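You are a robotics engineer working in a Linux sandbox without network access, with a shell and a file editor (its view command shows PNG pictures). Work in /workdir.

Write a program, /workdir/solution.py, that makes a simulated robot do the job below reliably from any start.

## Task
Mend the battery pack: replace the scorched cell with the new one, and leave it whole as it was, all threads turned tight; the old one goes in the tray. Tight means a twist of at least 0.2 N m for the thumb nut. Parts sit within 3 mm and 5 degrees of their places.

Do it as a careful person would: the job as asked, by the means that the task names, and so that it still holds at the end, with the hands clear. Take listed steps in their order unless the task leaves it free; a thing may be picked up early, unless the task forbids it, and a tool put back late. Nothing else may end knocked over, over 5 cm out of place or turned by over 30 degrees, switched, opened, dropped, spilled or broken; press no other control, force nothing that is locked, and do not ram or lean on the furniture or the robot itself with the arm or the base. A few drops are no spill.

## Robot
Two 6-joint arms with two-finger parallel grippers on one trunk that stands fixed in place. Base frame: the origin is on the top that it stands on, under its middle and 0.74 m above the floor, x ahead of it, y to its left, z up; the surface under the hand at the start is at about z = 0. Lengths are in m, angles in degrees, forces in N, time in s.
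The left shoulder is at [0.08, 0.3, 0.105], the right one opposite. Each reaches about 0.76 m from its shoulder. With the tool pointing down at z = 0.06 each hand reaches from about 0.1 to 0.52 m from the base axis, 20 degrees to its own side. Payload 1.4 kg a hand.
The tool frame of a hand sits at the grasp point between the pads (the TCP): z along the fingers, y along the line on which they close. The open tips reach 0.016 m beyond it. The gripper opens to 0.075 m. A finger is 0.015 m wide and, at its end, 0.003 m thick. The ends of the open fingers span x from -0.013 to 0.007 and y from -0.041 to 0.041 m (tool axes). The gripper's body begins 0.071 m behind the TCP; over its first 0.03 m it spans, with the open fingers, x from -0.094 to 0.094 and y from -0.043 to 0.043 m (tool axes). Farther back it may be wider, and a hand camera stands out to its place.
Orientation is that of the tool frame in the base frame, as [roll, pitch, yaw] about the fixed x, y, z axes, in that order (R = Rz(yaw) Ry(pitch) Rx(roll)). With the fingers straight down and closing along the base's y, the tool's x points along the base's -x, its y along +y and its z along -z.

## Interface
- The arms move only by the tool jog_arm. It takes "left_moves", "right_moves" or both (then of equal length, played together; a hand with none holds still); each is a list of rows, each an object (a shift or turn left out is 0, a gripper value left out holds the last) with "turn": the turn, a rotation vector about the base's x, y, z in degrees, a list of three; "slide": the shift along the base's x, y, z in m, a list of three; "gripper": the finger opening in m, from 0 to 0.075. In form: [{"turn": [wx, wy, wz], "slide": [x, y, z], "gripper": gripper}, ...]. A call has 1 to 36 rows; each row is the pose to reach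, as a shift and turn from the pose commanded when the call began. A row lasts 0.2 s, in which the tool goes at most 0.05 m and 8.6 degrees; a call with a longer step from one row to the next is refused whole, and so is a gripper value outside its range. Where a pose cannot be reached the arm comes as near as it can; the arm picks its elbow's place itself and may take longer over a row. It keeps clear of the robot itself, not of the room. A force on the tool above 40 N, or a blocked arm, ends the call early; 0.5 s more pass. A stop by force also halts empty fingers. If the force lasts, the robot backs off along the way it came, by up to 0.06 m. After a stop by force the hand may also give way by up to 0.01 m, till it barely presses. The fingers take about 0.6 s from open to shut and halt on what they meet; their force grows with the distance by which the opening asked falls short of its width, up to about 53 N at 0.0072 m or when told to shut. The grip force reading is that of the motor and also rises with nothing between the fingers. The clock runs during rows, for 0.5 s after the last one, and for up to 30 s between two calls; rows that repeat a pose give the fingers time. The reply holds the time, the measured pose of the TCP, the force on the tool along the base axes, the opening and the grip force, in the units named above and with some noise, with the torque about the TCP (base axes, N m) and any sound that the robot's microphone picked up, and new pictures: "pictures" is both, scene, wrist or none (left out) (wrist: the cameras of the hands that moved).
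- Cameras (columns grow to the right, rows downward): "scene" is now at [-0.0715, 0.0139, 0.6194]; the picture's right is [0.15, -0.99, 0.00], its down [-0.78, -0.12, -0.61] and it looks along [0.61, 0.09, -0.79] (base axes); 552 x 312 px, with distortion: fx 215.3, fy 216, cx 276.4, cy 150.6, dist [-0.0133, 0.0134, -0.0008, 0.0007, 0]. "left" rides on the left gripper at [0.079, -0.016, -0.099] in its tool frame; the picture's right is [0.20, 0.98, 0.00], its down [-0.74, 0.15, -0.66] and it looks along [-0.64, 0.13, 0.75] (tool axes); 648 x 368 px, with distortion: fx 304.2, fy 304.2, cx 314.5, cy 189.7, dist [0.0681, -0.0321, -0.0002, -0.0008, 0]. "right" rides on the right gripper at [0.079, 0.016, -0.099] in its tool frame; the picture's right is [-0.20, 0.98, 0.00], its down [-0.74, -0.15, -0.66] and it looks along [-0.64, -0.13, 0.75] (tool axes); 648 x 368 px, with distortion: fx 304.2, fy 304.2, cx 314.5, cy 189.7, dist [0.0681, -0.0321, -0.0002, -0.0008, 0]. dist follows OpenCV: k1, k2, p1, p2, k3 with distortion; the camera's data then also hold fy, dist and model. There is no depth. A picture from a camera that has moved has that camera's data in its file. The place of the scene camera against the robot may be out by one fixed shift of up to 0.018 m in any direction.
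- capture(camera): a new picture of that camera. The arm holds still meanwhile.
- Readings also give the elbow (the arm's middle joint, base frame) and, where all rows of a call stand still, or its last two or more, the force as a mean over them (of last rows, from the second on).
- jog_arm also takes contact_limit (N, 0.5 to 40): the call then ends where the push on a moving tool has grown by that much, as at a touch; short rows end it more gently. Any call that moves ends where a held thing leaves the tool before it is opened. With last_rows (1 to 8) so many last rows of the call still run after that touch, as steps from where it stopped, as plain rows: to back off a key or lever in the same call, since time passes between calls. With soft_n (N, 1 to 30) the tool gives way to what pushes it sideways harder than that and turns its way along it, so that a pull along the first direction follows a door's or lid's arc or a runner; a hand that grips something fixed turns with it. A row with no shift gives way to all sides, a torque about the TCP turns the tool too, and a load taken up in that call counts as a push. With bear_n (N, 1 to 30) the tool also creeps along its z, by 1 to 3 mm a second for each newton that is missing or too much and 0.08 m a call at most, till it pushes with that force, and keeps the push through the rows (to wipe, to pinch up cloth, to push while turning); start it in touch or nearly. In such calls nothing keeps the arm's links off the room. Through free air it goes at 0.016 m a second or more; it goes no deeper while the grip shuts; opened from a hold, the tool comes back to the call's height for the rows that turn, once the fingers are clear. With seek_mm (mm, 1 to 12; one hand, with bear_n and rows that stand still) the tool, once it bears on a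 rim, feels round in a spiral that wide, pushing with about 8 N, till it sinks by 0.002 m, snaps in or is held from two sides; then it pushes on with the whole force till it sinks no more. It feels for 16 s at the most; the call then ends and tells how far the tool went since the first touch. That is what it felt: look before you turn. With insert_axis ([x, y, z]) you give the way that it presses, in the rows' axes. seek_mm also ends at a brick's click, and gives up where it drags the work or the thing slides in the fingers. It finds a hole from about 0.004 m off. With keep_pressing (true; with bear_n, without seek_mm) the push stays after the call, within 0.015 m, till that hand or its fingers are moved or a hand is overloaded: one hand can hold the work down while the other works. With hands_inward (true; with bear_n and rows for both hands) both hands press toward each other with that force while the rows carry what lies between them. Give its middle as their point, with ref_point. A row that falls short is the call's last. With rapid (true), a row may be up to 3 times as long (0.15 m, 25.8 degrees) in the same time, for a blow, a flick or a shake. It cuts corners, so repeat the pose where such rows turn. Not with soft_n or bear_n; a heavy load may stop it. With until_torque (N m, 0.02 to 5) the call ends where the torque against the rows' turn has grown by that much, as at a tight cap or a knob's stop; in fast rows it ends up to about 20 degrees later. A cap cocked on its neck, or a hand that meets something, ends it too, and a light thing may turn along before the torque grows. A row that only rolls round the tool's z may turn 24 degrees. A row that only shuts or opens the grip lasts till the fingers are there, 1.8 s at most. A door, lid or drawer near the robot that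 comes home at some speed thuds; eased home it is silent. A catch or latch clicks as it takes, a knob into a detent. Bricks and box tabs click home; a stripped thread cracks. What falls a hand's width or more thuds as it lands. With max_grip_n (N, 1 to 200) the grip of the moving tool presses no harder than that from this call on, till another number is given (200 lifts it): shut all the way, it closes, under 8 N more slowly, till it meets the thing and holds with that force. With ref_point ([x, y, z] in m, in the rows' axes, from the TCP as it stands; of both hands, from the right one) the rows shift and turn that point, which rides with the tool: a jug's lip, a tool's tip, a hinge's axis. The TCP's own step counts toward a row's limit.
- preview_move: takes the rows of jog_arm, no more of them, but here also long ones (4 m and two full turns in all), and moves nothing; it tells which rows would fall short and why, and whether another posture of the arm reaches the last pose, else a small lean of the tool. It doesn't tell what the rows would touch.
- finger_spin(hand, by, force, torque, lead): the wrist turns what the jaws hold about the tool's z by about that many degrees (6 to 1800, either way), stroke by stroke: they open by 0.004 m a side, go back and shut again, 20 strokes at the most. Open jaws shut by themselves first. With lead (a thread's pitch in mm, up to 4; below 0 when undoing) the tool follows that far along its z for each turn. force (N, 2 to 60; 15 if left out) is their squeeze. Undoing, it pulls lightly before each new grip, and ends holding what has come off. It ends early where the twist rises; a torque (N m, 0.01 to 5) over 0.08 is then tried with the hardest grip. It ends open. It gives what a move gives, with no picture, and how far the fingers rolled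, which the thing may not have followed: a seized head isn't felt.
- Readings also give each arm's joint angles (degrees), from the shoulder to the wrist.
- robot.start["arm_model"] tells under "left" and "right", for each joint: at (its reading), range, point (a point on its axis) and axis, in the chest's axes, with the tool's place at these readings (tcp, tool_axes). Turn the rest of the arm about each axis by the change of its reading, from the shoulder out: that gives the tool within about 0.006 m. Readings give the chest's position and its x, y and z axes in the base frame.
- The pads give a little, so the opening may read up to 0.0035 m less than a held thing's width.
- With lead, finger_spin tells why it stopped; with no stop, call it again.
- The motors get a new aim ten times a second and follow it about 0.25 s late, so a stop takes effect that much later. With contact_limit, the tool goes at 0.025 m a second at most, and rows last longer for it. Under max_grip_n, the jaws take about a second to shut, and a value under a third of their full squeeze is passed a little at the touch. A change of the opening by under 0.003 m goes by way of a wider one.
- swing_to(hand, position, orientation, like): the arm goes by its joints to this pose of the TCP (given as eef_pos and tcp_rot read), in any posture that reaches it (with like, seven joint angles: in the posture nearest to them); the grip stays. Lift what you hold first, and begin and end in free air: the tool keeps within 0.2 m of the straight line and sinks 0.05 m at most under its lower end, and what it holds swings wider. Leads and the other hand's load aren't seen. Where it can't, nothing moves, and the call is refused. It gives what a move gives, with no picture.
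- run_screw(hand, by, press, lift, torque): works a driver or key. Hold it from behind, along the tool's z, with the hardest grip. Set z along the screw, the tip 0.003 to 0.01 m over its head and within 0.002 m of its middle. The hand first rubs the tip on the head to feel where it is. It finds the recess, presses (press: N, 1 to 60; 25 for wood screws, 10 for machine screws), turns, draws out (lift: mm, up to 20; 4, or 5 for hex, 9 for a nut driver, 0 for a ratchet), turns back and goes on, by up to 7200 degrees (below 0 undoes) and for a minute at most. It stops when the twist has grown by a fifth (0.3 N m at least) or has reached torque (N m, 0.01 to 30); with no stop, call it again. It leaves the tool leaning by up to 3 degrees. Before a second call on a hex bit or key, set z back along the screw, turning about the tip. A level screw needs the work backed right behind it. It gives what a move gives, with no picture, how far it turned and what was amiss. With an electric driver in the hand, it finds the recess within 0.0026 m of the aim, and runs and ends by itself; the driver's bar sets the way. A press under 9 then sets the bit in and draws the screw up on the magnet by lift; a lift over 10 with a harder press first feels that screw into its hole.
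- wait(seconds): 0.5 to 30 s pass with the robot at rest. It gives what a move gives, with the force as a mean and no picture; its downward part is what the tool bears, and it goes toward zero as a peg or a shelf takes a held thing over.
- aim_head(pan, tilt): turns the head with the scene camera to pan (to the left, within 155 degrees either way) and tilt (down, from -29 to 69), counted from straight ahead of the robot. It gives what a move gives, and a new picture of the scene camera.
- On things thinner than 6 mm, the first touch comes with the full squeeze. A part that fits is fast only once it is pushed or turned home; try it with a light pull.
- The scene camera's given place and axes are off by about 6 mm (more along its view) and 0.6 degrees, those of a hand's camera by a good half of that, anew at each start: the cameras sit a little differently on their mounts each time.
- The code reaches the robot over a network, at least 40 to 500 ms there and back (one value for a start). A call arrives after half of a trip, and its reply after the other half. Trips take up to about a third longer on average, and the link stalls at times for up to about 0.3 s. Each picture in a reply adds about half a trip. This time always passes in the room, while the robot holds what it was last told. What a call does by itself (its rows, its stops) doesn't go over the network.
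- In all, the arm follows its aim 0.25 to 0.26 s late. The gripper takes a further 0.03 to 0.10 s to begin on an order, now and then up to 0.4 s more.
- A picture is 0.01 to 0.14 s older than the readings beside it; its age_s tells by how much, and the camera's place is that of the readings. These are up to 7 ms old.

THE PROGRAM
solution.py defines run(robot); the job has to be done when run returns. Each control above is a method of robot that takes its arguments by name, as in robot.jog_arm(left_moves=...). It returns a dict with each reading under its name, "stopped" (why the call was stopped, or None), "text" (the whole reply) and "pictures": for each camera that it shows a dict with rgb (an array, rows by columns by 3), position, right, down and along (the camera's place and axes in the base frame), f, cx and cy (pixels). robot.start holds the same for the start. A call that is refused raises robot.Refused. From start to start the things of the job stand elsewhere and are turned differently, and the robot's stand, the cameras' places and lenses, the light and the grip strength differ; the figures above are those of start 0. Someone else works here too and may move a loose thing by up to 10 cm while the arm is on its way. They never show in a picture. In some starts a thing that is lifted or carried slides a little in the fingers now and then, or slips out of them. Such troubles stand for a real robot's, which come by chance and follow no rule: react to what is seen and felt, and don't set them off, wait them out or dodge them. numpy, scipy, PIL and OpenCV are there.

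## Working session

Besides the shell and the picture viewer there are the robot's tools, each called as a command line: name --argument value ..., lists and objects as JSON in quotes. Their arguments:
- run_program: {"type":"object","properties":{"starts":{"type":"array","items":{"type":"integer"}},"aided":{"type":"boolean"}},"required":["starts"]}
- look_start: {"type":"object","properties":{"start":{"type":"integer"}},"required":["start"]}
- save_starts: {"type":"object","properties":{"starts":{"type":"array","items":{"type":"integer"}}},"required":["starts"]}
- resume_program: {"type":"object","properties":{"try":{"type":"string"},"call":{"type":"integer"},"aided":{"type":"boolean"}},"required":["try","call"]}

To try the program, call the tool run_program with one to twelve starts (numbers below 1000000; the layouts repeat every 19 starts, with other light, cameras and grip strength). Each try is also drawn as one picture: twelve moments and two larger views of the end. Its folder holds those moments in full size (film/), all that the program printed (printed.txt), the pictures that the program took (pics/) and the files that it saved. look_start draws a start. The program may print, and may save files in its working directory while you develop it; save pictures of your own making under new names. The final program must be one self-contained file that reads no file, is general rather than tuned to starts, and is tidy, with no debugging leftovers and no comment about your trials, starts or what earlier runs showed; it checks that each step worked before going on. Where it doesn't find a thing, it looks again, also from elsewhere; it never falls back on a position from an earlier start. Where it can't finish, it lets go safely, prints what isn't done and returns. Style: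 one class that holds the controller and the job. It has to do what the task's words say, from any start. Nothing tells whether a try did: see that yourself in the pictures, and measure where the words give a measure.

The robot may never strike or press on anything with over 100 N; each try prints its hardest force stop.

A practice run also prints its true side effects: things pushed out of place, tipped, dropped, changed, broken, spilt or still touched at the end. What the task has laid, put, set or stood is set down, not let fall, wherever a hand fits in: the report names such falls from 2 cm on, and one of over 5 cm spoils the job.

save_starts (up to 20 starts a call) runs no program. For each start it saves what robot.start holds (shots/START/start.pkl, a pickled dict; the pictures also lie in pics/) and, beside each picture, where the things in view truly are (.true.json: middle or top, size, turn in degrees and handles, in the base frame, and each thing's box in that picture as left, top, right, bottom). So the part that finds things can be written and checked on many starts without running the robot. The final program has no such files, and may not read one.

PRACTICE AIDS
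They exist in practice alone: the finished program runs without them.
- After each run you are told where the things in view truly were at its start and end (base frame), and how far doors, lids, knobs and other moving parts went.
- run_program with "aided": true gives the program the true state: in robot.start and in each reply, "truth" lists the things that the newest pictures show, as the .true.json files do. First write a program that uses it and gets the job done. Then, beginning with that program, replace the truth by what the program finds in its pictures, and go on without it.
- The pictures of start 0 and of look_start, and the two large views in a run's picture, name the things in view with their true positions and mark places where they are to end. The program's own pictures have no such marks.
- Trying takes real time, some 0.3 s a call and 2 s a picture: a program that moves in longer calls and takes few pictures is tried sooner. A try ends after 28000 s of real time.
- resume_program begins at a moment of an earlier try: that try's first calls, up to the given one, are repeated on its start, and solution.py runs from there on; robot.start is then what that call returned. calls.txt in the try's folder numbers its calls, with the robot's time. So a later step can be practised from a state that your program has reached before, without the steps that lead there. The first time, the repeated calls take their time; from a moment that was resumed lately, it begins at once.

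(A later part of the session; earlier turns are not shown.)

```bash
cd /workdir; cat src/ctrl.py
```

```text
def finger_edges(gap):
    """The outline of both fingers' ends as the hand's camera sees it, in the tool's frame."""
    points, ways = [], []
    for side in (-1, 1):
        corners = (FINGER + [0, gap / 2, 0]) * [1, side, 1]
        for first, count in ((0, 30), (1, 5), (3, 16), (4, 24)):
            span = corners[first + 1] - corners[first]
            points.append(corners[first] + np.linspace(0.12, 0.88, count)[:, None] * span)
            ways.append(np.tile(-side * span / np.linalg.norm(span), (count, 1)))
    points = np.vstack(points)
    return Record(points=points, ways=np.vstack(ways),
                  paints=np.repeat([[TABLE], [BLACK]], len(points), 1))


class PackMender:
    """Drives one arm, by sight of its hand camera, through the exchange of the cell."""

    def __init__(self, robot):
        self.robot, self.reply = robot, robot.start
        self.arm, self.other = self.first_guess("left"), self.first_guess("right")
        self.pack = self.home = self.slot = self.held = self.lost = None
        self.fitted = {"base": BASE, "lid": lifted(LID, 0, LID_SEAT)}
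        self.fitted.update({f"nut {k}": lifted(NUT, x, NUT_SEAT) for k, x in enumerate(POSTS)})
        self.fitted.update({f"cell {k}": lifted(for_slot(CELL, k), x, CELL_SEAT) for k, x in enumerate(SLOTS)})
        self.things, self.surveyed, self.undone = {}, {}, [0, 0]

    # ------------------------------------------------------------ the arm

    def first_guess(self, side):
        """What is known of an arm at the start: no errors yet, and the doubt about them and about the pack."""
        foot = np.array(self.reply["chest position"]) + [0.06, 0.3 if side == "left" else -0.3, 0]
        tool, ties = self.read_tool(side), np.eye(12)
        ties[6:9, :6] = -levers(foot, backward(foot, tool), tool[:3, 3])[:3]
        sizes = np.r_[np.radians([0.01, 0.8, 0.8, 3, 2, 3]), 0.002, 0.002, 0.002, 0.05, 0.05, 0.5]
        return Record(side=side, foot=foot, rest=backward(foot, tool), aim=None,
                      offsets=np.zeros(6), play=np.zeros(6), shift=np.zeros(3), doubt=ties @ np.diag(sizes ** 2) @ ties.T,
                      mount=inverse(tool) @ camera_frame(self.reply["pictures"][side]),
                      mount_doubt=np.diag(spread(4, 4, 4, 0.4, 0.4, 0.4) ** 2))

    @contextmanager
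    def other_arm(self):
        """Within this, the controls drive the arm that otherwise waits."""
        self.arm, self.other = self.other, self.arm
        try:
            yield
        finally:
            self.arm, self.other = self.other, self.arm

    def call(self, control, **arguments):
        self.reply = {**self.reply, **getattr(self.robot, control)(**arguments)}
        return self.reply

    def reading(self, name):
        return self.reply[f"{self.arm.side}_{name}"]

    def read_tool(self, side):
        turn = Rotation.from_euler("xyz", self.reply[f"{side}_tcp_rot"], degrees=True)
        return pose(self.reply[f"{side}_eef_pos"], turn.as_matrix())

    def joints(self):
        return backward(self.arm.foot, self.read_tool(self.arm.side))

    def tool_at(self, joints):
        return forward(self.arm.foot + self.arm.shift, joints + self.arm.offsets + self.arm.play)

    def tool(self):
        """Where the tool truly is, as far as the pictures have told."""
        return self.tool_at(self.joints())

    def joints_for(self, tool):
        return backward(self.arm.foot + self.arm.shift, tool) - self.arm.offsets - self.arm.play

    def bulk(self, joints):
        """The arm's parts in a posture, as (shape, frame) bodies by name."""
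        frames = links(self.arm.foot + self.arm.shift, joints + self.arm.offsets)
        return {name: (shape, frames[link]) for name, (shape, link) in ARM_PARTS.items()}

    def over(self, place, roll):
        """The tool pointing down at places, with the arm's last joint at these angles."""
        yaw = np.arctan2(place[..., 1] - self.arm.foot[1], place[..., 0] - self.arm.foot[0]) - roll
        for _ in range(4):
            yaw = yaw + np.nan_to_num(self.joints_for(pose(place) @ downward(yaw))[..., 5] - roll)
        return pose(place) @ downward(yaw)

    def eased(self, tool):
        """The tool leaned outward about its tip as far as the wrist needs."""
        out = tool[:3, 3] - self.arm.foot
        tools = turned(np.cross(out, Z) / np.hypot(*out[:2]), np.arange(0, 60, 2) * DEG) @ pose(turn=tool[:3, :3])
        tools[:, :3, 3] = tool[:3, 3]
        return tools[np.argmax(slack(self.joints_for(tools)) > 0)]

    def follow(self, *parts, grip=None, touch=False, **options):
        """Plays paths of joint angles, each led by the joints' friction, and openings between them.

        After a path that ends in touch, the next one starts from its aim, not from where the tool is.
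        """
        last = aim = self.joints() if self.arm.aim is None else self.arm.aim
        start, rows = forward(self.arm.foot, last), []
        longest = np.array([0.048, 0.147]) * (3 if options.get("rapid") else 1)
        for part in parts:
            if np.isscalar(part):
                rows.append((rows[-1][0] if rows else np.zeros(6), part))
                continue
            steps = np.diff(part, axis=0, prepend=[last])
            lead = FRICTION * np.tanh(steps * len(part) ** 0.5 / (0.12 * DEG))
            for goal in list(part + lead) + [part[-1] + lead[-1], part[-1]]:
                step = difference(forward(self.arm.foot, goal), forward(self.arm.foot, aim))
                count = int((np.linalg.norm(step.reshape(2, 3), axis=1) / longest).max()) + 1
                rows += [(difference(tool, start), grip)
                         for tool in forward(self.arm.foot, np.linspace(aim, goal, count + 1)[1:])]
                aim, grip = goal, None
            last = part[-1]
        done, self.arm.aim = np.zeros(6), None
        for first in range(0, len(rows), 36):
            moves = []
            for shift, opening in rows[first:first + 36]:
                turn = rotvec(rotation(shift[3:]) @ rotation(done[3:]).T)
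                moves.append({"slide": (shift[:3] - done[:3]).tolist(), "turn": (turn / DEG).tolist()})
                if opening is not None:
                    moves[-1]["gripper"] = opening
            done = shift
            stopped = self.call("jog_arm", **{f"{self.arm.side}_moves": moves}, **options)["stopped"]
            if self.held and self.reading("finger_gap") < self.held.gap - 0.006:
                self.lose()
            if stopped:
                return False
        self.arm.aim = last if touch else None
        return True

    def line(self, begin, end, pace=0.015):
        """Joint angles that take the tool straight from one frame to another."""
        step = difference(end, begin)
        count = int(max(np.linalg.norm(step[:3]) / pace, np.linalg.norm(step[3:]) / (6 * DEG))) + 1
        return self.joints_for(np.array([nudged(begin, step * (k + 1) / count) for k in range(count)]))

    def arc(self, begin, end):
        """Joint angles that lead evenly from one posture to another."""
        tools = forward(self.arm.foot, np.linspace(begin, end, 9))
        steps = np.array([difference(b, a) for a, b in zip(tools, tools[1:])]).reshape(-1, 2, 3)
        count = int(8 * (np.linalg.norm(steps, axis=2) / [0.03, 7 * DEG]).max()) + 1
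        return np.linspace(begin, end, count + 1)[1:]

    def move(self, goal, pace=0.015, **options):
        path = self.line(self.tool(), goal, pace)
        if slack(path).min() < -2:
            raise RuntimeError("a place is out of the arm's reach")
        if not self.follow(path, **options):
            raise RuntimeError(f"the hand was stopped ({self.reply['stopped']})")

    def settle(self, goal, within=0.7 * MM, tries=2):
        """Works off what friction has left between the tool and its goal."""
        for _ in range(tries):
            miss = difference(goal, self.tool())
            if np.linalg.norm(miss[:3]) < within and np.linalg.norm(miss[3:]) < within / 0.08:
                break
            self.move(goal)

    def grip(self, width, force=200):
        self.follow(width, width, max_grip_n=force, touch=self.arm.aim is not None)
        return self.reading("finger_gap")

    # ------------------------------------------------------------ keeping clear

    def obstacles(self):
        """The (shape, frame) bodies that stand on the bench, the robot's own included, by name."""
        bodies = {name: (thing.shape if name == "tray" else bounds(thing.shape), thing.frame)
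                  for name, thing in self.things.items()}
        if "leaflet" in bodies:
            foot = self.things["leaflet"].frame @ inverse(LEANING)
            behind = apply(inverse(foot) @ self.tool_at(self.arm.rest), HULL)[:, 1].max()
            bodies["wall"] = WALL, foot @ shifted(y=max(0.135, behind + 0.015))
        with self.other_arm():
            return {**bodies, **self.bulk(self.joints()), "pack": (bounds(BASE), self.pack), "stand": (STAND, np.eye(4))}

    def room(self, frames, points, ignore=()):
        """For each frame, how near the points that it carries come to anything."""
        cloud = scatter(frames, points)
        return np.min([distance(shape, apply(inverse(frame), cloud)).min(-1)
                       for name, (shape, frame) in self.obstacles().items() if name not in ignore], axis=0)

    def arm_room(self, tools, points=HULL, ignore=()):
        """The same for the tool at these frames, and for the forearm behind it."""
        forearm = links(self.arm.foot, self.joints_for(tools))[2]
        return np.fmin(self.room(tools, points, ignore),
                       self.room(forearm, FOREARM_POINTS, ["stand", *ignore]) - 0.05)

    def rate(self, tools, ignore=(), rise=0.025):
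        """How well the hand fits in at each of these frames: its room in m, negative if it doesn't."""
        margin = np.minimum(slack(self.joints_for(tools)), slack(self.joints_for(raised(tools, rise))))
        score = np.full(len(tools), -1.0)
        fits = margin > 1
        fits[fits] = scatter(tools[fits], HULL[HULL[:, 2] < -0.03])[..., 2].min(-1) > 0.008
        score[fits] = self.arm_room(tools[fits], HULL, ignore).clip(None, 0.04) * (margin[fits] / 8).clip(0.5, 1)
        return score

    def routes(self, goal):
        """Yields ways to a goal, in parts of joint angles: first the plain ones, then ones by random detours."""
        start, dice = self.tool(), np.random.default_rng(0)
        heights = (0, 0.05, 0.08, 0.11, 0.14, 0.17, 0.2, 0.26, 0.33)
        for detour, height in zip(*combine(range(30), heights)):
            tops = [self.eased(raised(tool, max(0, height - tool[2, 3]))) for tool in (start, goal)]
            high = self.joints_for(np.array(tops))
            middle = self.tool_at(high.mean(0))
            if detour == 0:
                vias = []
            elif detour == 1:
                vias = [self.joints_for(self.eased(pose((tops[0] + tops[1])[:3, 3] / 2, middle[:3, :3])))]
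            else:
                vias = [(high.mean(0) + dice.normal(size=6) * np.radians([15, 15, 20, 20, 20, 20])).clip(*LIMITS)]
            stops = [high[0], *vias, high[1]]
            if np.isfinite(stops).all():
                parts = [self.line(start, tops[0], 0.025)] if height > start[2, 3] else []
                parts += [np.vstack([self.arc(a, b) for a, b in zip(stops, stops[1:])])]
                parts += [self.line(tops[1], goal, 0.025)] if height > goal[2, 3] else []
                if slack(np.vstack(parts)).min() > -2:
                    yield parts

    def travel(self, goal, **options):
        """Takes the hand, and what it holds, to a goal on the way that keeps best clear."""
        def room(joints):
            tools = self.tool_at(joints)
            return np.minimum(self.arm_room(tools, points), scatter(tools, points)[..., 2].min(-1) + 0.01)

        self.arm.play = np.zeros(6)
        if slack(self.joints_for(goal)) < -1:
            raise RuntimeError("a place is out of the arm's reach")
        points = HULL if self.held is None else np.vstack([HULL, apply(self.held.frame, skin(self.held.shape))])
        at_ends = room(np.array([self.joints(), self.joints_for(goal)])).min()
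        best = Record(cost=np.inf, room=-np.inf)
        for number, parts in enumerate(self.routes(goal)):
            path = np.vstack([self.joints(), *parts])
            rooms = room(np.linspace(path[:-1], path[1:], 3)[1:])
            cost = (30 * np.exp(-rooms / 0.006) + 200 * np.exp(-rooms / 0.002)).sum() + len(path) + 2 * len(parts)
            if cost < best.cost:
                best = Record(cost=cost, room=rooms.min(), parts=parts)
            if number > 16 and best.room > min(at_ends - MM, 0.015):
                break
        if best.room < min(at_ends, 0.003) - 0.003:
            raise RuntimeError("the arm finds no way to a place")
        if not self.follow(*best.parts, **options):
            raise RuntimeError(f"the hand was stopped on its way ({self.reply['stopped']})")

    # ------------------------------------------------------------ the hand's camera

    def look(self, calibrate=False):
        """A picture of the hand's camera, with the fingers masked out."""
        view = develop(self.call("capture", camera=self.arm.side)["pictures"][self.arm.side], self.arm.mount)
        gap = self.reading("finger_gap")
        if calibrate:
            self.calibrate(view, gap)
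        for hull in (FINGER[:5], np.vstack([FINGER[[0, 4, 5]], FINGER_ROOT])):
            for side in (-1, 1):
                hide(view, (hull + [0, gap / 2, 0]) * [1, side, 1])
        hide(view, (CARRIAGE - [0, gap / 2, 0]) * [1, -1 if self.arm.side == "left" else 1, 1])
        view.frame = self.tool() @ self.arm.mount
        return view

    def calibrate(self, view, gap):
        """Learns from the fingers' outline how the camera sits on the hand."""
        found = fit(view, None, np.eye(4), self.arm.mount_doubt, edges=finger_edges(gap),
                    reaches=(26, 18, 12, 8, 5, 3, 2, 2))
        if found.support > 0.6:
            self.arm.mount = view.frame = inverse(found.frame) @ self.arm.mount
            self.arm.mount_doubt = np.linalg.inv(np.linalg.inv(self.arm.mount_doubt) + found.certainty)

    def bearing(self, state, play=1.0):
        """How the arm's errors, the pack's place and the joints' play bear on the pack as seen, and their doubt."""
        posture = self.arm.foot + self.arm.shift + state[6:9], self.joints() + self.arm.offsets + state[:6] + state[12:]
        pack = nudged(self.pack, LEVEL @ state[9:12])
        turns = -levers(*posture, pack[:3, 3])
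        return Record(camera=forward(*posture) @ self.arm.mount, pack=pack, doubt=block_diag(self.arm.doubt, play * np.diag(PLAY ** 2)),
                      slopes=np.hstack([turns, -np.eye(6, 3), LEVEL, turns]))

    def pack_doubt(self):
        """How far the pack may appear from where it is believed to be."""
        now = self.bearing(np.zeros(18))
        return now.slopes @ now.doubt @ now.slopes.T

    def register(self, view, found):
        """Kalman step: a fit of the pack corrects the arm's errors and the pack's place.

        A surprising height or tilt is put down to passing play, a surprising place to the pack having moved.
        """
        seen, state = inverse(view.frame) @ found.frame, np.zeros(18)
        noise = np.linalg.inv(found.certainty + np.diag(spread(20, 20, 20, 9, 9, 9) ** -2))
        miss, doubt = difference(self.bearing(state).camera @ seen, self.pack), self.pack_doubt() + noise
        upright, level = (miss[k] @ np.linalg.solve(doubt[k][:, k], miss[k]) for k in ([2, 3, 4], [0, 1, 5]))
        if level > 16 + upright:
            self.unsettle(np.hypot(*miss[:2]), miss[5] / DEG)
        for _ in range(3):
            now = self.bearing(state, max(1, upright / 6) ** 2)
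            gain = now.doubt @ now.slopes.T @ np.linalg.inv(now.slopes @ now.doubt @ now.slopes.T + noise)
            state = gain @ (difference(now.camera @ seen, now.pack) + now.slopes @ state)
        self.arm.doubt = (now.doubt - gain @ now.slopes @ now.doubt)[:12, :12]
        self.arm.offsets, self.arm.shift, self.arm.play = self.arm.offsets + state[:6], self.arm.shift + state[6:9], state[12:]
        self.pack = nudged(self.pack, LEVEL @ state[9:12])
        view.frame = self.tool() @ self.arm.mount

    def unsettle(self, shift, turn):
        """The pack may have moved by about so much."""
        self.arm.doubt[9:, 9:] += np.diag([shift, shift, turn * DEG]) ** 2

    def pack_shape(self):
        return np.vstack(list(self.fitted.values()))

    def load(self):
        """What the hand holds, as a list of (shape, frame) bodies."""
        return [(self.held.shape, self.tool() @ self.held.frame)] if self.held else []

    def scenery(self, without=None):
        """The pack and the loose things, as a list of (shape, frame) bodies."""
        return [(self.pack_shape(), self.pack)] + [(thing.shape, thing.frame)
                                                   for name, thing in self.things.items() if name != without]
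```

```bash
cd /workdir; sed -n 1,400p src/job.py
```

```text
    def fit_pack(self, view, guess, span):
        """The best of several fits of the pack to a picture."""
        def starts():
            yield guess
            yield search(view, shape, guess, span, np.radians([-10, -5, 0, 5, 10]), self.load())[0]
            for x, y in ((8, 0), (-8, 0), (0, 8), (0, -8), (16, 0), (-16, 0)):
                yield guess @ shifted(x * MM, y * MM)

        shape, doubt = self.pack_shape(), 3 * self.pack_doubt() + np.diag(spread(12, 12, 0, 0, 0, 5) ** 2)
        return best_of((fit(view, shape, guess, doubt, self.load(), start=start) for start in starts()), 0.78)

    def watch_pack(self, span=0.015):
        """Takes a picture and learns from it where the pack is; gives the fit, or None if it isn't there."""
        view = self.look()
        if self.held:
            self.inspect(view)
        found = self.fit_pack(view, self.pack, span)
        if found.support < 0.6 or found.count < 40:
            return None
        self.register(view, found)
        return found

    def inspect(self, view):
        """Measures how the held thing sits in the fingers."""
        tool = self.tool()
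        axes = np.kron(np.eye(2), tool[:3, :3])
        doubt = axes @ np.diag(spread(3, 0.4, 3, 0.5, 3, 0.5) ** 2) @ axes.T
        fits = (fit(view, self.held.shape, tool @ self.held.frame, doubt, self.scenery(),
                    start=tool @ shifted(z=slide * MM) @ self.held.frame) for slide in (0, -4, 4, 8))
        found = best_of(fits, 0.8)
        if found.support > 0.6:
            self.held.frame = inverse(tool) @ found.frame
        return found

    # ------------------------------------------------------------ finding things

    def survey(self):
        """Finds the things on the bench with the scene camera, keeping the best sight of each."""
        picture = self.call("capture", camera="scene")["pictures"]["scene"]
        view = develop(picture, camera_frame(picture))
        ball = np.stack(combine(*[[-0.036, 0.036]] * 3), -1)
        for arm in (self.arm, self.other):
            frames = links(arm.foot, backward(arm.foot, self.read_tool(arm.side)))
            chain = [arm.foot * [1, 1, 0], *(frame[:3, 3] for frame in frames[1:5]), apply(frames[6], [-0.044, 0, -0.11])]
            for begin, end in zip(chain, chain[1:]):
                hide(view, np.vstack([begin + ball, end + ball]), grey=True)
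            hide(view, apply(frames[6], HULL[(HULL[:, 2] > -0.11) & (HULL[:, 0] < 0.02)]), grey=True)
        for name, shape in (("tray", TRAY), ("pack", self.pack_shape()), ("holder", HOLDER),
                            ("leaflet", LEAFLET), ("new cell", CELL)):
            if name == "leaflet":
                frame, _ = search(view, shape, flat(0.55, 0, -np.pi / 2) @ LEANING, 0.35, np.arange(-80, 81, 8) * DEG)
                frame, score = search(view, shape, frame, 0.025, np.arange(-6, 7, 2) * DEG)
            else:
                paint, rests = KINDS[name.split()[0]]
                frame, score = scan(view, shape, paint, rests[:1])
            if name not in self.surveyed or score > self.surveyed[name].score:
                self.surveyed[name] = Record(shape=shape, frame=frame, score=score)
            if self.surveyed[name].score > 0.3:
                cover(view, shape, self.surveyed[name].frame)

    def viewpoints(self, place, distance):
        """Tool frames from which the hand's camera sees a place from three sides; none if it is too far."""
        yaw, lean, more = combine(np.arange(0, 360, 15) * DEG, np.arange(0, 41, 10) * DEG, [0, 0.03])
        tools = pose(place) @ downward(yaw, lean) @ shifted(0.02 + more, 0, -distance - more)
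        room = self.rate(tools, rise=0)
        score = np.where(room > 0.005, room - 0.015 * lean - 0.1 * more, -1)
        roll = np.nan_to_num(self.joints_for(tools)[:, 5])
        return [tools[(score - 0.02 * abs(roll - wanted)).argmax()] for wanted in (0, -1.2, 1.2) if score.max() > -1]

    def roam(self, place, distance):
        """Yields pictures of a place from three sides, and then of the rest of the bench."""
        spots = np.stack(combine([0.15, 0.33, 0.51], np.arange(-0.45, 0.46, 0.18), [0.06]), -1)
        spots = spots[on_bench(*spots.T[:2])]
        for spot in [None, *spots[np.linalg.norm(spots - place, axis=1).argsort()]]:
            for tool in self.viewpoints(place, distance) if spot is None else self.viewpoints(spot, 0.1)[:1]:
                self.travel(tool, grip=None if self.held else 0.075)
                yield self.look(calibrate=not self.held)

    def seek_pack(self):
        """Finds the pack, and which way round it stands, from above it; gives the picture."""
        for view in self.roam(self.on_pack(0, 60), 0.09):
            for wide in (False, True):
                guess = scan(view, self.pack_shape(), ORANGE if "lid" in self.fitted else TEAL,
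                             [UPRIGHT])[0] if wide else self.pack
                found = max((self.fit_pack(view, guess @ turned(Z, turn), 0.05) for turn in (0, np.pi)),
                            key=lambda found: found.support)
                if found.support > 0.66 and found.count > 150:
                    self.pack = flat(*found.frame[:2, 3], heading(found.frame))
                    self.unsettle(0.03, 10)
                    self.register(view, found)
                    return view
        raise RuntimeError("the pack can't be found")

    def hover(self, goal, **options):
        """Takes the hand to goal(), a frame that depends on where the pack is seen."""
        for _ in range(3):
            aim = goal()
            self.travel(aim, **options)
            self.unsettle(0.001, 0.5)
            if not self.watch_pack():
                self.seek_pack()
            elif np.linalg.norm(goal()[:3, 3] - aim[:3, 3]) < 0.008:
                self.home = self.pack if self.home is None else self.home
                return
        raise RuntimeError("the pack can't be made out from near by")

    def sight(self, view, name, span=0.025):
        """Seeks a loose thing in a picture, so far round its last place or, with no span, all over."""
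        thing, others = self.things[name], self.scenery(name) + self.load()
        spins = span and thing.shape[:, 7].all() and abs(thing.frame[2, 2]) > 0.9
        if span:
            guesses = [thing.frame @ end for end in (UPRIGHT, FLIP)[:1 + (name == "new cell")]]
            guesses += [search(view, thing.shape, guess, span, [0] if spins else np.radians([-8, -4, 0, 4, 8]),
                               others)[0] for guess in guesses]
        else:
            for body in others:
                cover(view, *body)
            guesses = [scan(view, thing.shape, *KINDS[name.split()[0]])[0]]
        fits = [best_fit(view, thing.shape, guess, spread(8, 8, 1.5, 0.5, 0.5, 0.1 if spins else 5), others)
                for guess in guesses]
        found = max(fits, key=lambda found: found.support * (found.count > 25)
                    + search(view, thing.shape, found.frame, 2 * MM, others=others)[1])
        if found.support > 0.6 and found.count > 25:
            thing.frame = found.frame
        return thing.frame is found.frame

    def locate(self, name):
        """Measures where a loose thing is; False if that is not where it was believed to be."""
        before, start, gap = self.things[name].frame, self.tool(), self.reading("finger_gap")
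        near = self.sight(self.look(), name)
        if not (near or any(self.sight(view, name, None) for view in self.roam(before[:3, 3], 0.12))):
            raise RuntimeError(f"the {name} can't be found")
        now = self.things[name].frame
        if np.linalg.norm(now[:3, 3] - before[:3, 3]) > 0.008 or now[:3, 2] @ before[:3, 2] < 0.95:
            return False
        if not near:
            self.things[name].frame = pose(now[:3, 3], before[:3, :3])
            self.travel(start, grip=None if self.held else gap)
        return True

    def refine(self, name):
        """Corrects the place of a loose thing between the fingers, if a picture shows it well."""
        thing = self.things[name]
        found = best_fit(self.look(), thing.shape, thing.frame, spread(3, 3, 1.5, 0.5, 0.5, 1), self.scenery(name))
        if found.support > 0.6 and np.linalg.norm(difference(found.frame, thing.frame)[:3]) < 0.008:
            thing.frame = found.frame
        return found

    def scorched_slot(self, view):
        """The one slot whose cell shows no colour of a sound one, if the picture tells."""
        pixels = np.argwhere(view.seen[::2, ::2])[:, ::-1] * 2.0
        depth, paint, _ = cast(view, [(self.pack_shape(), self.pack)], pixels)
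        x, _, z = apply(inverse(self.pack), view.frame[:3, 3] + rays(view, pixels) * depth[:, None]).T / MM
        green = -sample(view.tone, pixels)[:, 1]
        sides = [green[(paint == TEAL) & (abs(x - slot) < 8) & (z > 33) & (z < 57)] for slot in SLOTS]
        colours = np.array([np.median(side) if len(side) > 15 else np.inf for side in sides])
        order = np.argsort(colours)
        return order[0] if colours[order[0]] < 0.15 and 0.3 < colours[order[1]] < np.inf else None

    # ------------------------------------------------------------ taking and setting down

    def on_pack(self, x, z):
        return apply(self.pack, np.stack(np.broadcast_arrays(x, 0, z), -1) * MM)

    def berth(self, name):
        """Where a part sits in the pack, as x and z, and how far above that it first catches; in mm."""
        if name.startswith("nut"):
            return POSTS[int(name[-1])], NUT_SEAT + THREAD, STUD_TOP - NUT_SEAT - THREAD
        return (0, LID_SEAT, STUD_TOP - LID_SEAT) if name == "lid" else (SLOTS[self.slot], CELL_SEAT, SOCKET)

    def seat(self, name):
        return pose(self.on_pack(*self.berth(name)[:2]), self.pack[:3, :3])

    def hold(self, name, shape, frame):
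        """Shuts the fingers on a thing that lies between them."""
        gap = self.grip(0, 40)
        if abs(gap + 0.0015 - 2 * bounds(shape)[0, 3]) > 0.004:
            raise RuntimeError(f"the fingers missed the {name}")
        self.things.pop(name, None)
        self.fitted.pop(name, None)
        self.held = Record(name=name, shape=shape, frame=inverse(self.tool()) @ frame, gap=gap)
        self.held.frame[1, 3] = 0

    def note_let_go(self):
        """Notes where the thing that has left the fingers will be: in its seat, or on the bench below."""
        name, shape, frame = self.held.name, self.held.shape, self.tool() @ self.held.frame
        x, z, mouth = self.berth(name)
        off = difference(frame, self.seat(name))[:3] / MM
        if np.hypot(*off[:2]) < 5 and off[2] < mouth - 2:
            self.fitted[name] = lifted(shape, x, z)
        else:
            self.things[name] = Record(shape=shape, frame=flat(*frame[:2, 3], heading(frame)) @ resting(shape, UPRIGHT))
        self.held = None

    def lose(self):
        self.lost = self.held.name
        self.note_let_go()
        raise RuntimeError(f"the {self.lost} slipped out of the fingers")

    def release(self, wider=0.012):
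        if self.held:
            self.note_let_go()
        self.grip(min(0.075, self.reading("finger_gap") + wider))

    def rise(self, height, **options):
        self.move(self.eased(raised(self.tool(), height)), **options)

    def pick(self, name, grasps):
        """Picks a loose thing up by the grasp that has most room; False if none has any."""
        thing = self.things[name]
        spins = ALL_ROUND if thing.shape[:, 7].all() else ALL_ROUND[:1]
        for _ in range(4):
            tools = (thing.frame @ spins[:, None] @ grasps).reshape(-1, 4, 4)
            score = np.where(abs(tools[:, 2, 1]) < 0.1, self.rate(tools, [name], 0.04), -1)
            if score.max() < 0.004:
                return False
            effort = np.abs(np.nan_to_num(self.joints_for(tools)) - self.joints()).max(1)
            spin, number = divmod((score - 0.002 * effort).argmax(), len(grasps))
            thing.frame, chosen = thing.frame @ spins[spin], grasps[number]
            clear = apply(thing.frame, skin(thing.shape))[:, 2].max() - apply(thing.frame @ chosen, HULL)[:, 2].min()
            self.travel(self.eased(raised(thing.frame @ chosen, clear + 0.022)),
                        grip=2 * bounds(thing.shape)[0, 3] + 0.02)
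            if self.locate(name):
                self.move(raised(thing.frame @ chosen, 0.01))
                self.refine(name)
                self.move(thing.frame @ chosen, pace=0.005)
                self.settle(thing.frame @ chosen, MM, 1)
                self.hold(name, thing.shape, thing.frame)
                return True
        raise RuntimeError(f"the {name} doesn't stay where it is seen")

    def fetch(self, name, grasps, makeshifts):
        """Picks a thing up by one of the grasps, if need be after moving it by a makeshift one."""
        if not self.pick(name, grasps):
            if self.pick(name, makeshifts):
                self.park(grasps)
            if not self.pick(name, grasps):
                raise RuntimeError(f"the hand can't get at the {name}")

    def bench_place(self, tilt, *later):
        """A free place of the bench for the held thing, tilted so, that also suits one of each later set of grasps."""
        x, y, yaw = combine(np.arange(0.1, 0.48, 0.02), np.arange(-0.42, 0.43, 0.02), np.arange(0, 360, 20) * DEG)
        out = np.hypot(x - self.arm.foot[0], y - self.arm.foot[1])
        places = (flat(x, y, yaw) @ resting(self.held.shape, tilt))[on_bench(x, y) & (out > 0.17) & (out < 0.39)]
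        apart = self.room(places, skin(self.held.shape))
        score = 0.7 * apart
        for grasps in [[inverse(self.held.frame)], *later]:
            left = score > 0
            score[left] = np.minimum(score[left], np.max([self.rate(places[left] @ tool) for tool in grasps], axis=0))
        if score.max() <= 0:
            raise RuntimeError(f"there is no room for the {self.held.name}")
        way = np.linalg.norm(places[:, :3, 3] - self.tool()[:3, 3], axis=1)
        return places[np.where(score > 0, score + 0.05 * apart.clip(0, 0.08) - 0.01 * way, -1).argmax()]

    def set_down(self, place, height=0.02, wider=0.014):
        """Brings the held thing to rest at a place, and opens the fingers."""
        self.travel(raised(place, height) @ inverse(self.held.frame))
        self.inspect(self.look())
        goal = place @ inverse(self.held.frame)
        self.move(raised(goal, -4 * MM), pace=0.004, touch=True)
        self.move(raised(self.tool(), -0.5 * MM), touch=True)
        name = self.held.name
        self.release(wider)
        self.things[name].frame = place

    def park(self, *later):
        """Sets the held thing down, as it hangs, on a free place of the bench."""
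        axis = (self.tool() @ self.held.frame)[2, :3]
        tilt = turned(Y, np.round(np.arctan2(-axis[0], axis[2]) / (np.pi / 2)) * np.pi / 2)
        self.set_down(self.bench_place(tilt, *later))
        self.rise(0.04)

    def take(self, name, shape, grasps):
        """Grips a part that sits in the pack."""
        chosen = grasps[slack(self.joints_for(raised(self.seat(name) @ grasps, 0.035))).argmax()]
        self.hover(lambda: self.eased(raised(self.seat(name) @ chosen, 0.04)), grip=2 * bounds(shape)[0, 3] + 0.014)
        self.move(raised(self.seat(name) @ chosen, 0.004))
        self.watch_pack()
        self.settle(self.seat(name) @ chosen)
        self.hold(name, shape, self.seat(name))

    def insert(self, turn):
        """Feels the held part, turned so, down into its seat, trying the likeliest spots first, and lets it go."""
        goal = self.seat(self.held.name) @ turn @ inverse(self.held.frame)
        mouth = self.berth(self.held.name)[2] * MM
        spots = np.stack(combine(*[np.arange(-4, 4.1, 0.25) * MM] * 2), -1)
        chance = np.exp(-np.linalg.norm(spots, axis=1) / MM)
        for _ in range(16):
            aim = shifted(*spots[chance.argmax()]) @ goal
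            self.move(raised(aim, mouth + 4 * MM), pace=0.008)
            self.settle(raised(aim, mouth + 4 * MM), 0.5 * MM)
            self.move(raised(aim, mouth - 8 * MM), pace=0.003, touch=True)
            reached = difference(self.tool(), goal)[:3]
            if reached[2] < mouth - 4 * MM:
                break
            chance *= 1 - 0.95 * np.exp(-(np.linalg.norm(spots - reached[:2], axis=1) / (1.1 * MM)) ** 4)
        else:
            self.move(raised(aim, mouth + 8 * MM))
            raise RuntimeError(f"the {self.held.name} doesn't go in")
        goal = shifted(*reached[:2]) @ goal
        for sway in (0, 2, 4):
            self.move(raised(goal, -5 * MM), pace=0.004, touch=True)
            if difference(self.tool(), goal)[2] < 3 * MM:
                self.move(raised(self.tool(), -MM), touch=True)
                return self.release()
            angle = np.arange(1, 17) * np.pi / 4
            ring = shifted(np.cos(angle) * (sway + 2) * MM, np.sin(angle) * (sway + 2) * MM) @ raised(self.tool(), -4 * MM)
            self.follow(self.joints_for(ring), touch=True)
        self.move(raised(goal, mouth + 8 * MM), pace=0.005)
        raise RuntimeError(f"the {self.held.name} doesn't go home")

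    # ------------------------------------------------------------ the whole pack

    def carry_plan(self, place):
        """The pack's way to a place, the best grasp for it, and the least room along it."""
        step = difference(place, self.pack)
        way = np.array([nudged(self.pack, step * share) for share in np.linspace(0, 1, 9)])
        apart = self.room(way, skin(BASE), ["pack"])
        lean, yaw, along = combine(np.arange(-20, 31, 10), [0, 180], np.arange(-30, 31, 10))
        grasps = grasp(LID_SEAT + 5, lean, yaw, along)
        tools = way[::2, None] @ grasps
        score = self.rate(tools.reshape(-1, 4, 4), ["pack"], 0.035).reshape(5, -1).min(0)
        roll = np.nan_to_num(self.joints_for(tools)[..., 5])
        score[np.ptp(roll, axis=0) > np.pi] = -1
        best = (score.clip(None, 0.02) - 1e-4 * abs(lean) - 1.5e-4 * abs(along)).argmax()
        return grasps[best], min(score[best], apart.min() - min(apart[0], apart[-1], 0.02) + 0.012)

    def carry_pack(self, place):
        """Carries the closed pack, just clear of the bench, to a place."""
        chosen, room = self.carry_plan(place)
        if room < 0.003:
            raise RuntimeError("there is no way to carry the pack")
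        self.hover(lambda: self.eased(raised(self.pack @ chosen, 0.04)), grip=0.042)
        self.move(self.pack @ chosen, pace=0.008)
        self.settle(self.pack @ chosen, MM, 1)
        if abs(self.grip(0) - 0.026) > 0.004:
            raise RuntimeError("the fingers missed the pack")
        chosen = inverse(self.pack) @ self.tool()
        try:
            self.rise(0.014, pace=0.004)
            self.settle(raised(self.pack @ chosen, 0.009), 2 * MM, 1)
            self.move(raised(place @ chosen, 0.009), pace=0.01)
            self.move(raised(place @ chosen, -0.007), pace=0.003, touch=True)
        finally:
            frame = self.tool() @ inverse(chosen)
            self.pack = flat(*frame[:2, 3], heading(frame))
            self.unsettle(0.005, 3)
        self.release()
        self.rise(0.035)
        if not self.watch_pack():
            self.seek_pack()

    def work_room(self, places):
        """For each place of the pack, the hand's room while it turns the nuts, and the other arm's reach to spare."""
        ends = scatter(places, np.outer(POSTS, X) * MM) - self.other.foot
        score = 0.58 - np.hypot(ends[..., 0], ends[..., 1]).min(1)
        for x, roll in zip(*combine(POSTS, [0, -110, 110, -55, 55])):
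            left = score > 0
            nuts = (places[left] @ shifted(x * MM, 0, (NUT_SEAT + 24) * MM))[:, :3, 3]
            score[left] = np.minimum(score[left], self.rate(self.over(nuts, roll * DEG), ["pack", "new cell"], 0.028))
        return score

    def bring_pack_near(self, enough=0.017):
        """Draws the pack to where the wrist can turn both nuts, unless it has enough room there."""
        if self.work_room(self.pack[None])[0] > enough and self.tightening_plan(self.pack):
            return
        x, y, turn = combine(*[np.arange(-0.2, 0.21, 0.02)] * 2, np.arange(-60, 61, 15) * DEG)
        places = flat(x + self.pack[0, 3], y + self.pack[1, 3], turn + heading(self.pack))
        ends = scatter(places, np.array([[-0.1, 0, 0], [0.1, 0, 0]]))
        score = np.minimum(self.work_room(places), self.room(places, skin(BASE), ["pack"])).clip(None, 0.03)
        score[~on_bench(ends[..., 0], ends[..., 1]).all(1)] = -1
        order = np.argsort(0.1 * np.hypot(x, y) + 0.008 * abs(turn) - score)
        for place in places[order[score[order] > 0.012]][:150]:
            if self.carry_plan(place)[1] > 0.008 and self.tightening_plan(place):
                return self.carry_pack(place)
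        raise RuntimeError("there is no place where the hand could turn the nuts")

    def put_pack_back(self):
        if np.linalg.norm(difference(self.home, self.pack) * [1, 1, 0, 0, 0, 0.1]) > 0.012:
            self.carry_pack(self.home)

    # ------------------------------------------------------------ the cells

    def stand_up(self, name):
        """Gets a cell to stand on the bench with its frame upright; an inverted one is laid down on the way."""
        for _ in range(4):
            up = self.things[name].frame[2, 2]
            if up > 0.7:
                return
            if up > -0.7:
                self.fetch(name, grasp(8, [-52, 52]), grasp(0, np.arange(52, 129, 19)))
            else:
                self.fetch(name, grasp(-8, [-128, 128]), grasp(-18, np.arange(130, 241, 10)))
                self.change_ends(name)
            self.set_down(self.bench_place(UPRIGHT))
            self.rise(0.04)
            self.locate(name)
        raise RuntimeError(f"the {name} doesn't stay standing")

    def change_ends(self, name):
```

```bash
cd /workdir; sed -n 400,780p src/job.py
```

```text
    def change_ends(self, name):
        """Lays the held cell down and, with the fingers close about it, swings over to its other end."""
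        side = np.sign(self.tool()[2, 0])
        grasps = grasp(np.linspace(-8, 8, 13), side * np.linspace(128, 52, 13))
        self.set_down(self.bench_place(turned(Y, side * np.pi / 2), grasps[6:7], grasps[12:]), wider=0.01)
        cell = self.things[name]
        self.follow(self.joints_for(raised(cell.frame, MM) @ grasps))
        self.refine(name)
        self.settle(cell.frame @ grasps[-1], MM)
        self.hold(name, cell.shape, cell.frame)

    def beside_pack(self, tool):
        """The tool shifted out of the row, to the side where it has more room."""
        tools = pose(np.outer([-0.045, 0.045], self.pack[:3, 1])) @ tool
        return tools[self.rate(tools, ["pack"], 0).argmax()]

    def tray_place(self, tool):
        """The best place for a cell in the tray, if the hand gets there in this grasp."""
        x, y, yaw = combine(np.linspace(-0.04, 0.04, 5), np.linspace(-0.026, 0.026, 5), np.arange(0, 360, 15) * DEG)
        places = self.things["tray"].frame @ flat(x, y, yaw, 36.5 * MM)
        score = self.rate(places @ tool, rise=0.045).clip(None, 0.015) - 0.05 * np.hypot(x, y)
        return places[score.argmax()] if score.max() > 0.003 else None

    def in_tray(self, name):
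        place = apply(inverse(self.things["tray"].frame), self.things[name].frame[:3, 3])
        return (np.abs(place[:2]) < TRAY[0, 2:4] - 0.01).all()

    def discard_old_cell(self):
        name = "old cell"
        if name in self.things and self.in_tray(name):
            return
        if name in self.fitted:
            self.take(name, SCORCHED, TOP_GRASPS)
            self.rise(0.032, pace=0.005)
            self.move(self.beside_pack(self.tool()), pace=0.008)
        else:
            self.stand_up(name)
            self.fetch(name, TOP_GRASPS[:1], grasp(18, np.arange(-50, 61, 10)))
        for _ in range(5):
            place = self.tray_place(inverse(self.held.frame))
            if place is None:
                fitting = [tool for tool in grasp(18, np.arange(20, 61, 10)) if self.tray_place(tool) is not None]
                if not fitting:
                    raise RuntimeError("the tray is out of reach")
                self.park(fitting[1:2] or fitting)
                self.fetch(name, np.array(fitting[1:2] or fitting), TOP_GRASPS[:1])
                continue
            self.travel(raised(place, 0.045) @ inverse(self.held.frame))
            if self.locate("tray"):
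                self.set_down(place, 0.045)
                return self.rise(0.04)
        raise RuntimeError("the tray doesn't stay where it is seen")

    def fit_new_cell(self):
        name = "new cell"
        if name in self.fitted:
            return
        self.stand_up(name)
        self.fetch(name, TOP_GRASPS[:1], grasp(18, np.arange(-50, 61, 10)))
        turns = turned(Z, np.array([0, np.pi]))
        turn = turns[slack(self.joints_for(raised(self.seat(name) @ turns, 0.03) @ TOP_GRASPS[0])).argmax()]
        self.hover(lambda: self.beside_pack(raised(self.seat(name) @ turn, 0.032) @ inverse(self.held.frame)))
        self.move(raised(self.seat(name) @ turn, 0.032) @ inverse(self.held.frame), pace=0.008)
        self.watch_pack()
        self.insert(turn)
        self.rise(0.035)

    # ------------------------------------------------------------ the lid: contact board and spacer together

    def take_lid_off(self):
        if "lid" in self.fitted:
            self.take("lid", LID, LID_GRASPS)
            self.rise(0.04, pace=0.004)
            self.park()

    def fit_lid(self):
        if "lid" in self.fitted:
            return
        fitting = slack(self.joints_for(raised(self.seat("lid") @ LID_GRASPS, 0.04))) > 2
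        self.fetch("lid", LID_GRASPS[fitting], grasp(5, *combine(np.arange(-20, 41, 10), [0, 180])))
        self.hover(lambda: self.beside_pack(raised(self.seat("lid"), 0.042) @ inverse(self.held.frame)))
        self.move(raised(self.seat("lid"), 0.04) @ inverse(self.held.frame), pace=0.008)
        self.watch_pack()
        self.insert(UPRIGHT)
        self.rise(0.035)

    # ------------------------------------------------------------ the nuts

    def at_nut(self, post, height, roll):
        """The tool round a nut that stands so many mm above its seat, with the last joint at roll degrees."""
        return self.over(self.on_pack(POSTS[post], NUT_SEAT + 23.5 + height), roll * DEG)

    def nut_height(self, post):
        return np.clip(PITCH * self.undone[post] / 360, 0, THREAD)

    def count_turn(self, post, begin, end):
        """Notes that a nut is turned with the last joint going from one roll to another."""
        yaws = np.unwrap(heading(self.at_nut(post, 0, np.linspace(begin, end, 4))))
        self.undone[post] += 0.992 * (yaws[-1] - yaws[0]) / DEG
        self.fitted[f"nut {post}"] = lifted(NUT, POSTS[post], NUT_SEAT + self.nut_height(post))

    def reach_nut(self, post, roll):
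        self.hover(lambda: self.at_nut(post, 20, roll), grip=0.034)
        self.move(self.at_nut(post, self.nut_height(post), roll))
        self.settle(self.at_nut(post, self.nut_height(post), roll), tries=1)

    def swing_back(self, way, *before):
        """After any paths and openings given, lets go of a nut and turns back round it by way of these tool frames."""
        if not self.follow(*before, 0.036, self.joints_for(way), rapid=True):
            raise RuntimeError(f"the hand was stopped at a nut ({self.reply['stopped']})")
        self.unsettle(0.001, 0.7)
        if not (self.watch_pack() or self.watch_pack(0.04)):
            raise RuntimeError("the pack has shifted under the hand")

    def twirl(self, post, turn, push=0):
        """One stroke that turns a loose nut to the left by up to so many degrees, aimed so many mm too deep."""
        begin = np.sign(turn) * ROLL
        end = begin - 2 * ROLL * np.clip(turn / STROKE, -1, 1)
        self.count_turn(post, begin, end)
        height = self.nut_height(post)
        path = self.joints_for(self.at_nut(post, height - push, begin + (end - begin) * EASE))
        self.swing_back(self.at_nut(post, height + (6 - height) * HUMP, end + (begin - end) * EASE), 0.022, path)

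    def came_off(self, post):
        """Whether the pack still lies flat, rather than hanging from the nut in the fingers."""
        view, shape = self.look(), self.pack_shape()
        self.inspect(view)
        lift = difference(self.tool() @ self.held.frame, self.seat(self.held.name))[2]
        pivot = -np.sign(POSTS[post]) * BASE[0, 2]
        hanging = self.pack @ shifted(pivot) @ turned(Y, lift / (pivot - POSTS[post] * MM)) @ shifted(-pivot)
        lying, hanging = (best_of((fit(view, shape, frame, spread(4, 4, 1, 1, 0.5, 3), self.load(),
                                       start=frame @ shifted(x * MM)) for x in (0, -4, 4)), 0.85)
                          for frame in (self.pack, hanging))
        return lift > 0.004 and lying.support > max(0.45, hanging.support)

    def take_nut_off(self, post):
        """Undoes a nut, the last of its thread under a light pull, and parks it."""
        name = f"nut {post}"
        if name not in self.fitted:
            return
        if not any(self.undone):
            self.bring_pack_near(0.005)
        self.reach_nut(post, ROLL)
        while self.undone[post] < FREE_TURN - 180:
            self.twirl(post, FREE_TURN - 140 - self.undone[post])
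        height, turn = self.nut_height(post), FREE_TURN + 40 - self.undone[post]
        end = ROLL - 2 * ROLL * (turn / STROKE if turn > 20 else 1)
        self.count_turn(post, ROLL, end)
        self.hold(name, NUT, raised(self.seat(name), (height - THREAD) * MM))
        share = np.linspace(0, 1, 21)[1:]
        path = self.at_nut(post, height + np.minimum(4, 8 * share), ROLL + (end - ROLL) * share)
        jammed = not self.follow(self.joints_for(path), rapid=True, until_torque=0.08)
        self.rise(0.009, pace=0.003)
        if not self.came_off(post):
            self.held, roll = None, self.joints()[5] / DEG
            back = min(ROLL, roll + 120 * jammed)
            self.undone[post] = FREE_TURN + 70 if jammed else self.undone[post]
            self.count_turn(post, roll, back)
            self.follow(self.joints_for(self.at_nut(post, THREAD, roll + (back - roll) * share)))
            raise RuntimeError(f"the {name} hasn't come off")
        self.undone[post] = FREE_TURN
        self.rise(0.012, pace=0.005)
        self.watch_pack()
        self.park()

    def fit_nut(self, post):
        name = f"nut {post}"
        if name in self.fitted:
            return
        self.fetch(name, grasp(10.5)[None], grasp(10.5, np.arange(-30, 41, 10)))
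        turns = turned(Z, np.pi * (1 - post) + np.radians([-40, 40, -90, 90, 180]))
        fitting = self.rate(raised(self.seat(name) @ turns, 0.02) @ grasp(10.5), ["pack"], 0.003) > 0.008
        turn = turns[fitting.argmax()]
        self.hover(lambda: raised(self.seat(name) @ turn, 0.026) @ inverse(self.held.frame))
        self.insert(turn)
        self.rise(0.022)

    def strokes_at(self, place, post):
        """The tightening strokes that this arm has room for at a nut of the pack at a place."""
        leans, yaws = combine(np.arange(0, 41, 10), np.arange(0, 360, 15))
        tools = place @ shifted(POSTS[post] * MM, 0, NUT_SEAT * MM) @ grasp(NUT_HOLD, leans, yaws)
        over_pack = distance(bounds(self.pack_shape()), scatter(inverse(place) @ tools, HULL[HULL[:, 2] < -0.06]))
        rooms = np.minimum(self.rate(tools, ["pack", *ARM_PARTS]), over_pack.min(1))
        strokes = []
        for lean, yaw in zip(leans, yaws):
            passed = (leans == lean) & ((yaw - yaws) % 360 <= TIGHT_STROKE)
            if rooms[passed].min() > 0.01:
                joints = self.joints_for(tools[passed])
                strokes.append(Record(post=post, lean=lean, yaw=yaw, room=rooms[passed].min(), bulk=self.bulk(joints),
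                                      hand=scatter(tools[passed], HULL).reshape(-1, 3),
                                      forearm=scatter(links(self.arm.foot, joints)[2], FOREARM_POINTS).reshape(-1, 3)))
        return strokes

    def tightening_plan(self, place):
        """A stroke for this arm and one for the other, a nut each, that leave both hands room; None if there are none."""
        def apart(points, stroke):
            return min(distance(shape, scatter(inverse(frames), points)).min() for shape, frames in stroke.bulk.values())

        def worth(own, others, between=np.inf):
            return min(own.room, others.room, between, 0.03) - 1e-4 * (1.5 * own.lean + others.lean)

        pairs, best, plan = [], 0.005, None
        for post in (0, 1):
            strokes = self.strokes_at(place, post)
            with self.other_arm():
                pairs += product(strokes, self.strokes_at(place, 1 - post))
        for own, others in pairs:
            if worth(own, others) > best:
                score = worth(own, others, min(apart(own.hand, others) - 0.015, apart(own.forearm, others) - 0.065))
                best, plan = (score, (own, others)) if score > best else (best, plan)
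        return plan

    def on_stroke(self, stroke, turn=0, height=0):
        """The tool so many degrees into a tightening stroke, and so many mm above it."""
        nut = self.pack @ shifted(POSTS[stroke.post] * MM, 0, NUT_SEAT * MM)
        return nut @ grasp(NUT_HOLD + height, stroke.lean, stroke.yaw - turn)

    def grip_nut(self, stroke, force):
        self.settle(self.on_stroke(stroke), MM)
        if abs(self.grip(0, force) + 0.0015 - 2 * NUT[0, 2]) > 0.004:
            raise RuntimeError(f"the fingers missed the nut {stroke.post}")

    def wrench(self, stroke, twist):
        """Turns a nut to the right till it resists with that twist, and then holds it lightly."""
        for _ in range(14):
            self.grip_nut(stroke, 200)
            path = self.joints_for(self.on_stroke(stroke, np.linspace(0, TIGHT_STROKE, 11)[1:]))
            resists = not self.follow(path, until_torque=twist)
            if resists and "torque" not in self.reply["stopped"]:
                raise RuntimeError(f"the hand was stopped at a nut ({self.reply['stopped']})")
            turn = difference(self.on_stroke(stroke), self.tool())[5] / DEG
            self.swing_back(self.on_stroke(stroke, turn * (1 - EASE), 5 * HUMP))
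            if resists:
                return self.grip_nut(stroke, 6)
        raise RuntimeError(f"the nut {stroke.post} doesn't get tight")

    def run_nut_down(self, post):
        """Turns a nut down its thread to just above its seat."""
        if self.undone[post] > 100:
            self.reach_nut(post, -ROLL)
            while self.undone[post] > 100:
                self.twirl(post, 50 - self.undone[post], push=3 * (self.undone[post] > FREE_TURN - 400))
            self.rise(0.02)

    def tighten_nuts(self):
        """Each hand takes a nut; in turn one holds the pack by it while the other seats and then tightens its own."""
        self.bring_pack_near(0.005)
        own, others = self.tightening_plan(self.pack)
        self.hover(lambda: self.on_stroke(own, 0, 28), grip=0.034)
        with self.other_arm():
            self.travel(self.eased(self.on_stroke(others, TIGHT_STROKE / 2, 35) @ shifted(z=-0.05)), grip=0.075)
            self.look(calibrate=True)
            self.unsettle(0.01, 3)
            if not self.watch_pack(0.04):
                self.seek_pack()
            for turn in (TIGHT_STROKE, 0):
                self.hover(lambda: self.on_stroke(others, turn, 28), grip=0.034)
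            self.move(self.on_stroke(others))
            self.grip_nut(others, 6)
        self.unsettle(0.01, 3)
        self.hover(lambda: self.on_stroke(own, 0, 28))
        self.move(self.on_stroke(own))
        for twist in TWISTS:
            self.wrench(own, twist)
            with self.other_arm():
                self.wrench(others, twist)
        self.free_hands()

    def free_hands(self):
        """Lets go with both hands, lifts them, and takes the other arm back to where it waits."""
        self.release(0.01)
        self.rise(0.025)
        with self.other_arm():
            if np.abs(self.joints() - self.arm.rest).max() > 5 * DEG:
                self.release(0.01)
                self.move(self.eased(raised(self.tool(), 0.025)))
                self.travel(self.tool_at(self.arm.rest - self.arm.play))

    # ------------------------------------------------------------ the job

    def choose_arm(self):
        """Surveys the bench and takes the arm that has to stretch least."""
        def stretch(arm):
            places = np.array([self.surveyed[name].frame[:3, 3] for name in ("pack", "pack", "tray", "new cell")])
            return ((np.hypot(*(places - arm.foot).T[:2]) - 0.38).clip(0) ** 2).sum()

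        self.survey()
        self.arm, self.other = sorted((self.arm, self.other), key=stretch)
        self.pack = self.surveyed["pack"].frame
        self.note_survey(np.zeros(3))
        self.look(calibrate=True)

    def note_survey(self, error):
        self.things = {name: Record(shape=thing.shape, frame=pose(error) @ thing.frame)
                       for name, thing in self.surveyed.items()
                       if name in ("tray", "new cell") or name != "pack" and thing.score > 0.3}

    def get_bearings(self):
        """Looks at the pack from three sides to learn the arm's errors and which cell is scorched."""
        self.slot = self.scorched_slot(self.seek_pack())
        self.survey()
        error = (self.pack - self.surveyed["pack"].frame)[:3, 3]
        self.note_survey(error * (np.linalg.norm(error) < 0.04))
        for tool in self.viewpoints(self.on_pack(0, 60), 0.08)[1:]:
            self.travel(tool)
            view = self.look(calibrate=True)
            found = self.fit_pack(view, self.pack, 0.025)
            if found.support > 0.6:
                self.register(view, found)
                self.slot = self.scorched_slot(view) if self.slot is None else self.slot
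        if self.slot is None:
            raise RuntimeError("no cell can be told as the scorched one")
        for name in ("tray", "new cell"):
            if self.surveyed[name].score < 0.3:
                self.locate(name)
        del self.fitted[f"cell {self.slot}"]
        self.fitted["old cell"] = lifted(SCORCHED, SLOTS[self.slot], CELL_SEAT)
        cell = self.things["new cell"]
        cell.shape, cell.frame = for_slot(CELL, self.slot), cell.frame @ turned(Y, np.pi * self.slot)

    def check_pack(self):
        """Draws the hand clear and sees that the pack stands whole."""
        self.seek_pack()

    def recover(self):
        """Gets the hand free and empty after a step has failed, and finds what has slipped from it."""
        if self.held:
            self.rise(0.015)
            self.park()
        else:
            self.release(0.01)
            self.rise(0.04)
        if self.lost in self.things and not self.in_tray(self.lost):
            self.locate(self.lost)
        self.lost = None

    def attempt(self, step, *arguments):
        for tries_left in (4, 3, 2, 1, 0):
            try:
                if tries_left < 4:
                    self.recover()
                return step(*arguments)
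            except (RuntimeError, self.robot.Refused) as trouble:
                if not tries_left:
                    raise
                print(f"Trying again: {trouble}")

    def give_up(self):
        """Leaves the hand empty and clear, as far as that can be done safely."""
        self.lost = None
        try:
            self.recover()
        except (RuntimeError, self.robot.Refused) as trouble:
            print(f"The hand can't get clear: {trouble}")

    def mend(self):
        steps = [("find the scorched cell", self.get_bearings),
                 ("bring the pack within reach", self.bring_pack_near),
                 ("stand the new cell the right way up", self.stand_up, "new cell"),
                 ("take off the first nut", self.take_nut_off, 0),
                 ("take off the second nut", self.take_nut_off, 1),
                 ("take off the board and spacer", self.take_lid_off),
                 ("put the scorched cell in the tray", self.discard_old_cell),
                 ("fit the new cell", self.fit_new_cell),
                 ("fit the spacer and board", self.fit_lid),
                 ("fit the first nut", self.fit_nut, 0),
                 ("run the first nut down", self.run_nut_down, 0),
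                 ("fit the second nut", self.fit_nut, 1),
                 ("run the second nut down", self.run_nut_down, 1),
                 ("tighten both nuts", self.tighten_nuts),
                 ("put the pack back in its place", self.put_pack_back),
                 ("check the pack", self.check_pack)]
        self.choose_arm()
        for number, (_, *step) in enumerate(steps):
            try:
                self.attempt(*step)
            except (RuntimeError, self.robot.Refused) as trouble:
                self.give_up()
                print(f"Stopped, as {trouble}. Not done: {', '.join(step[0] for step in steps[number:])}.")
                return
        print("The pack is mended.")
```

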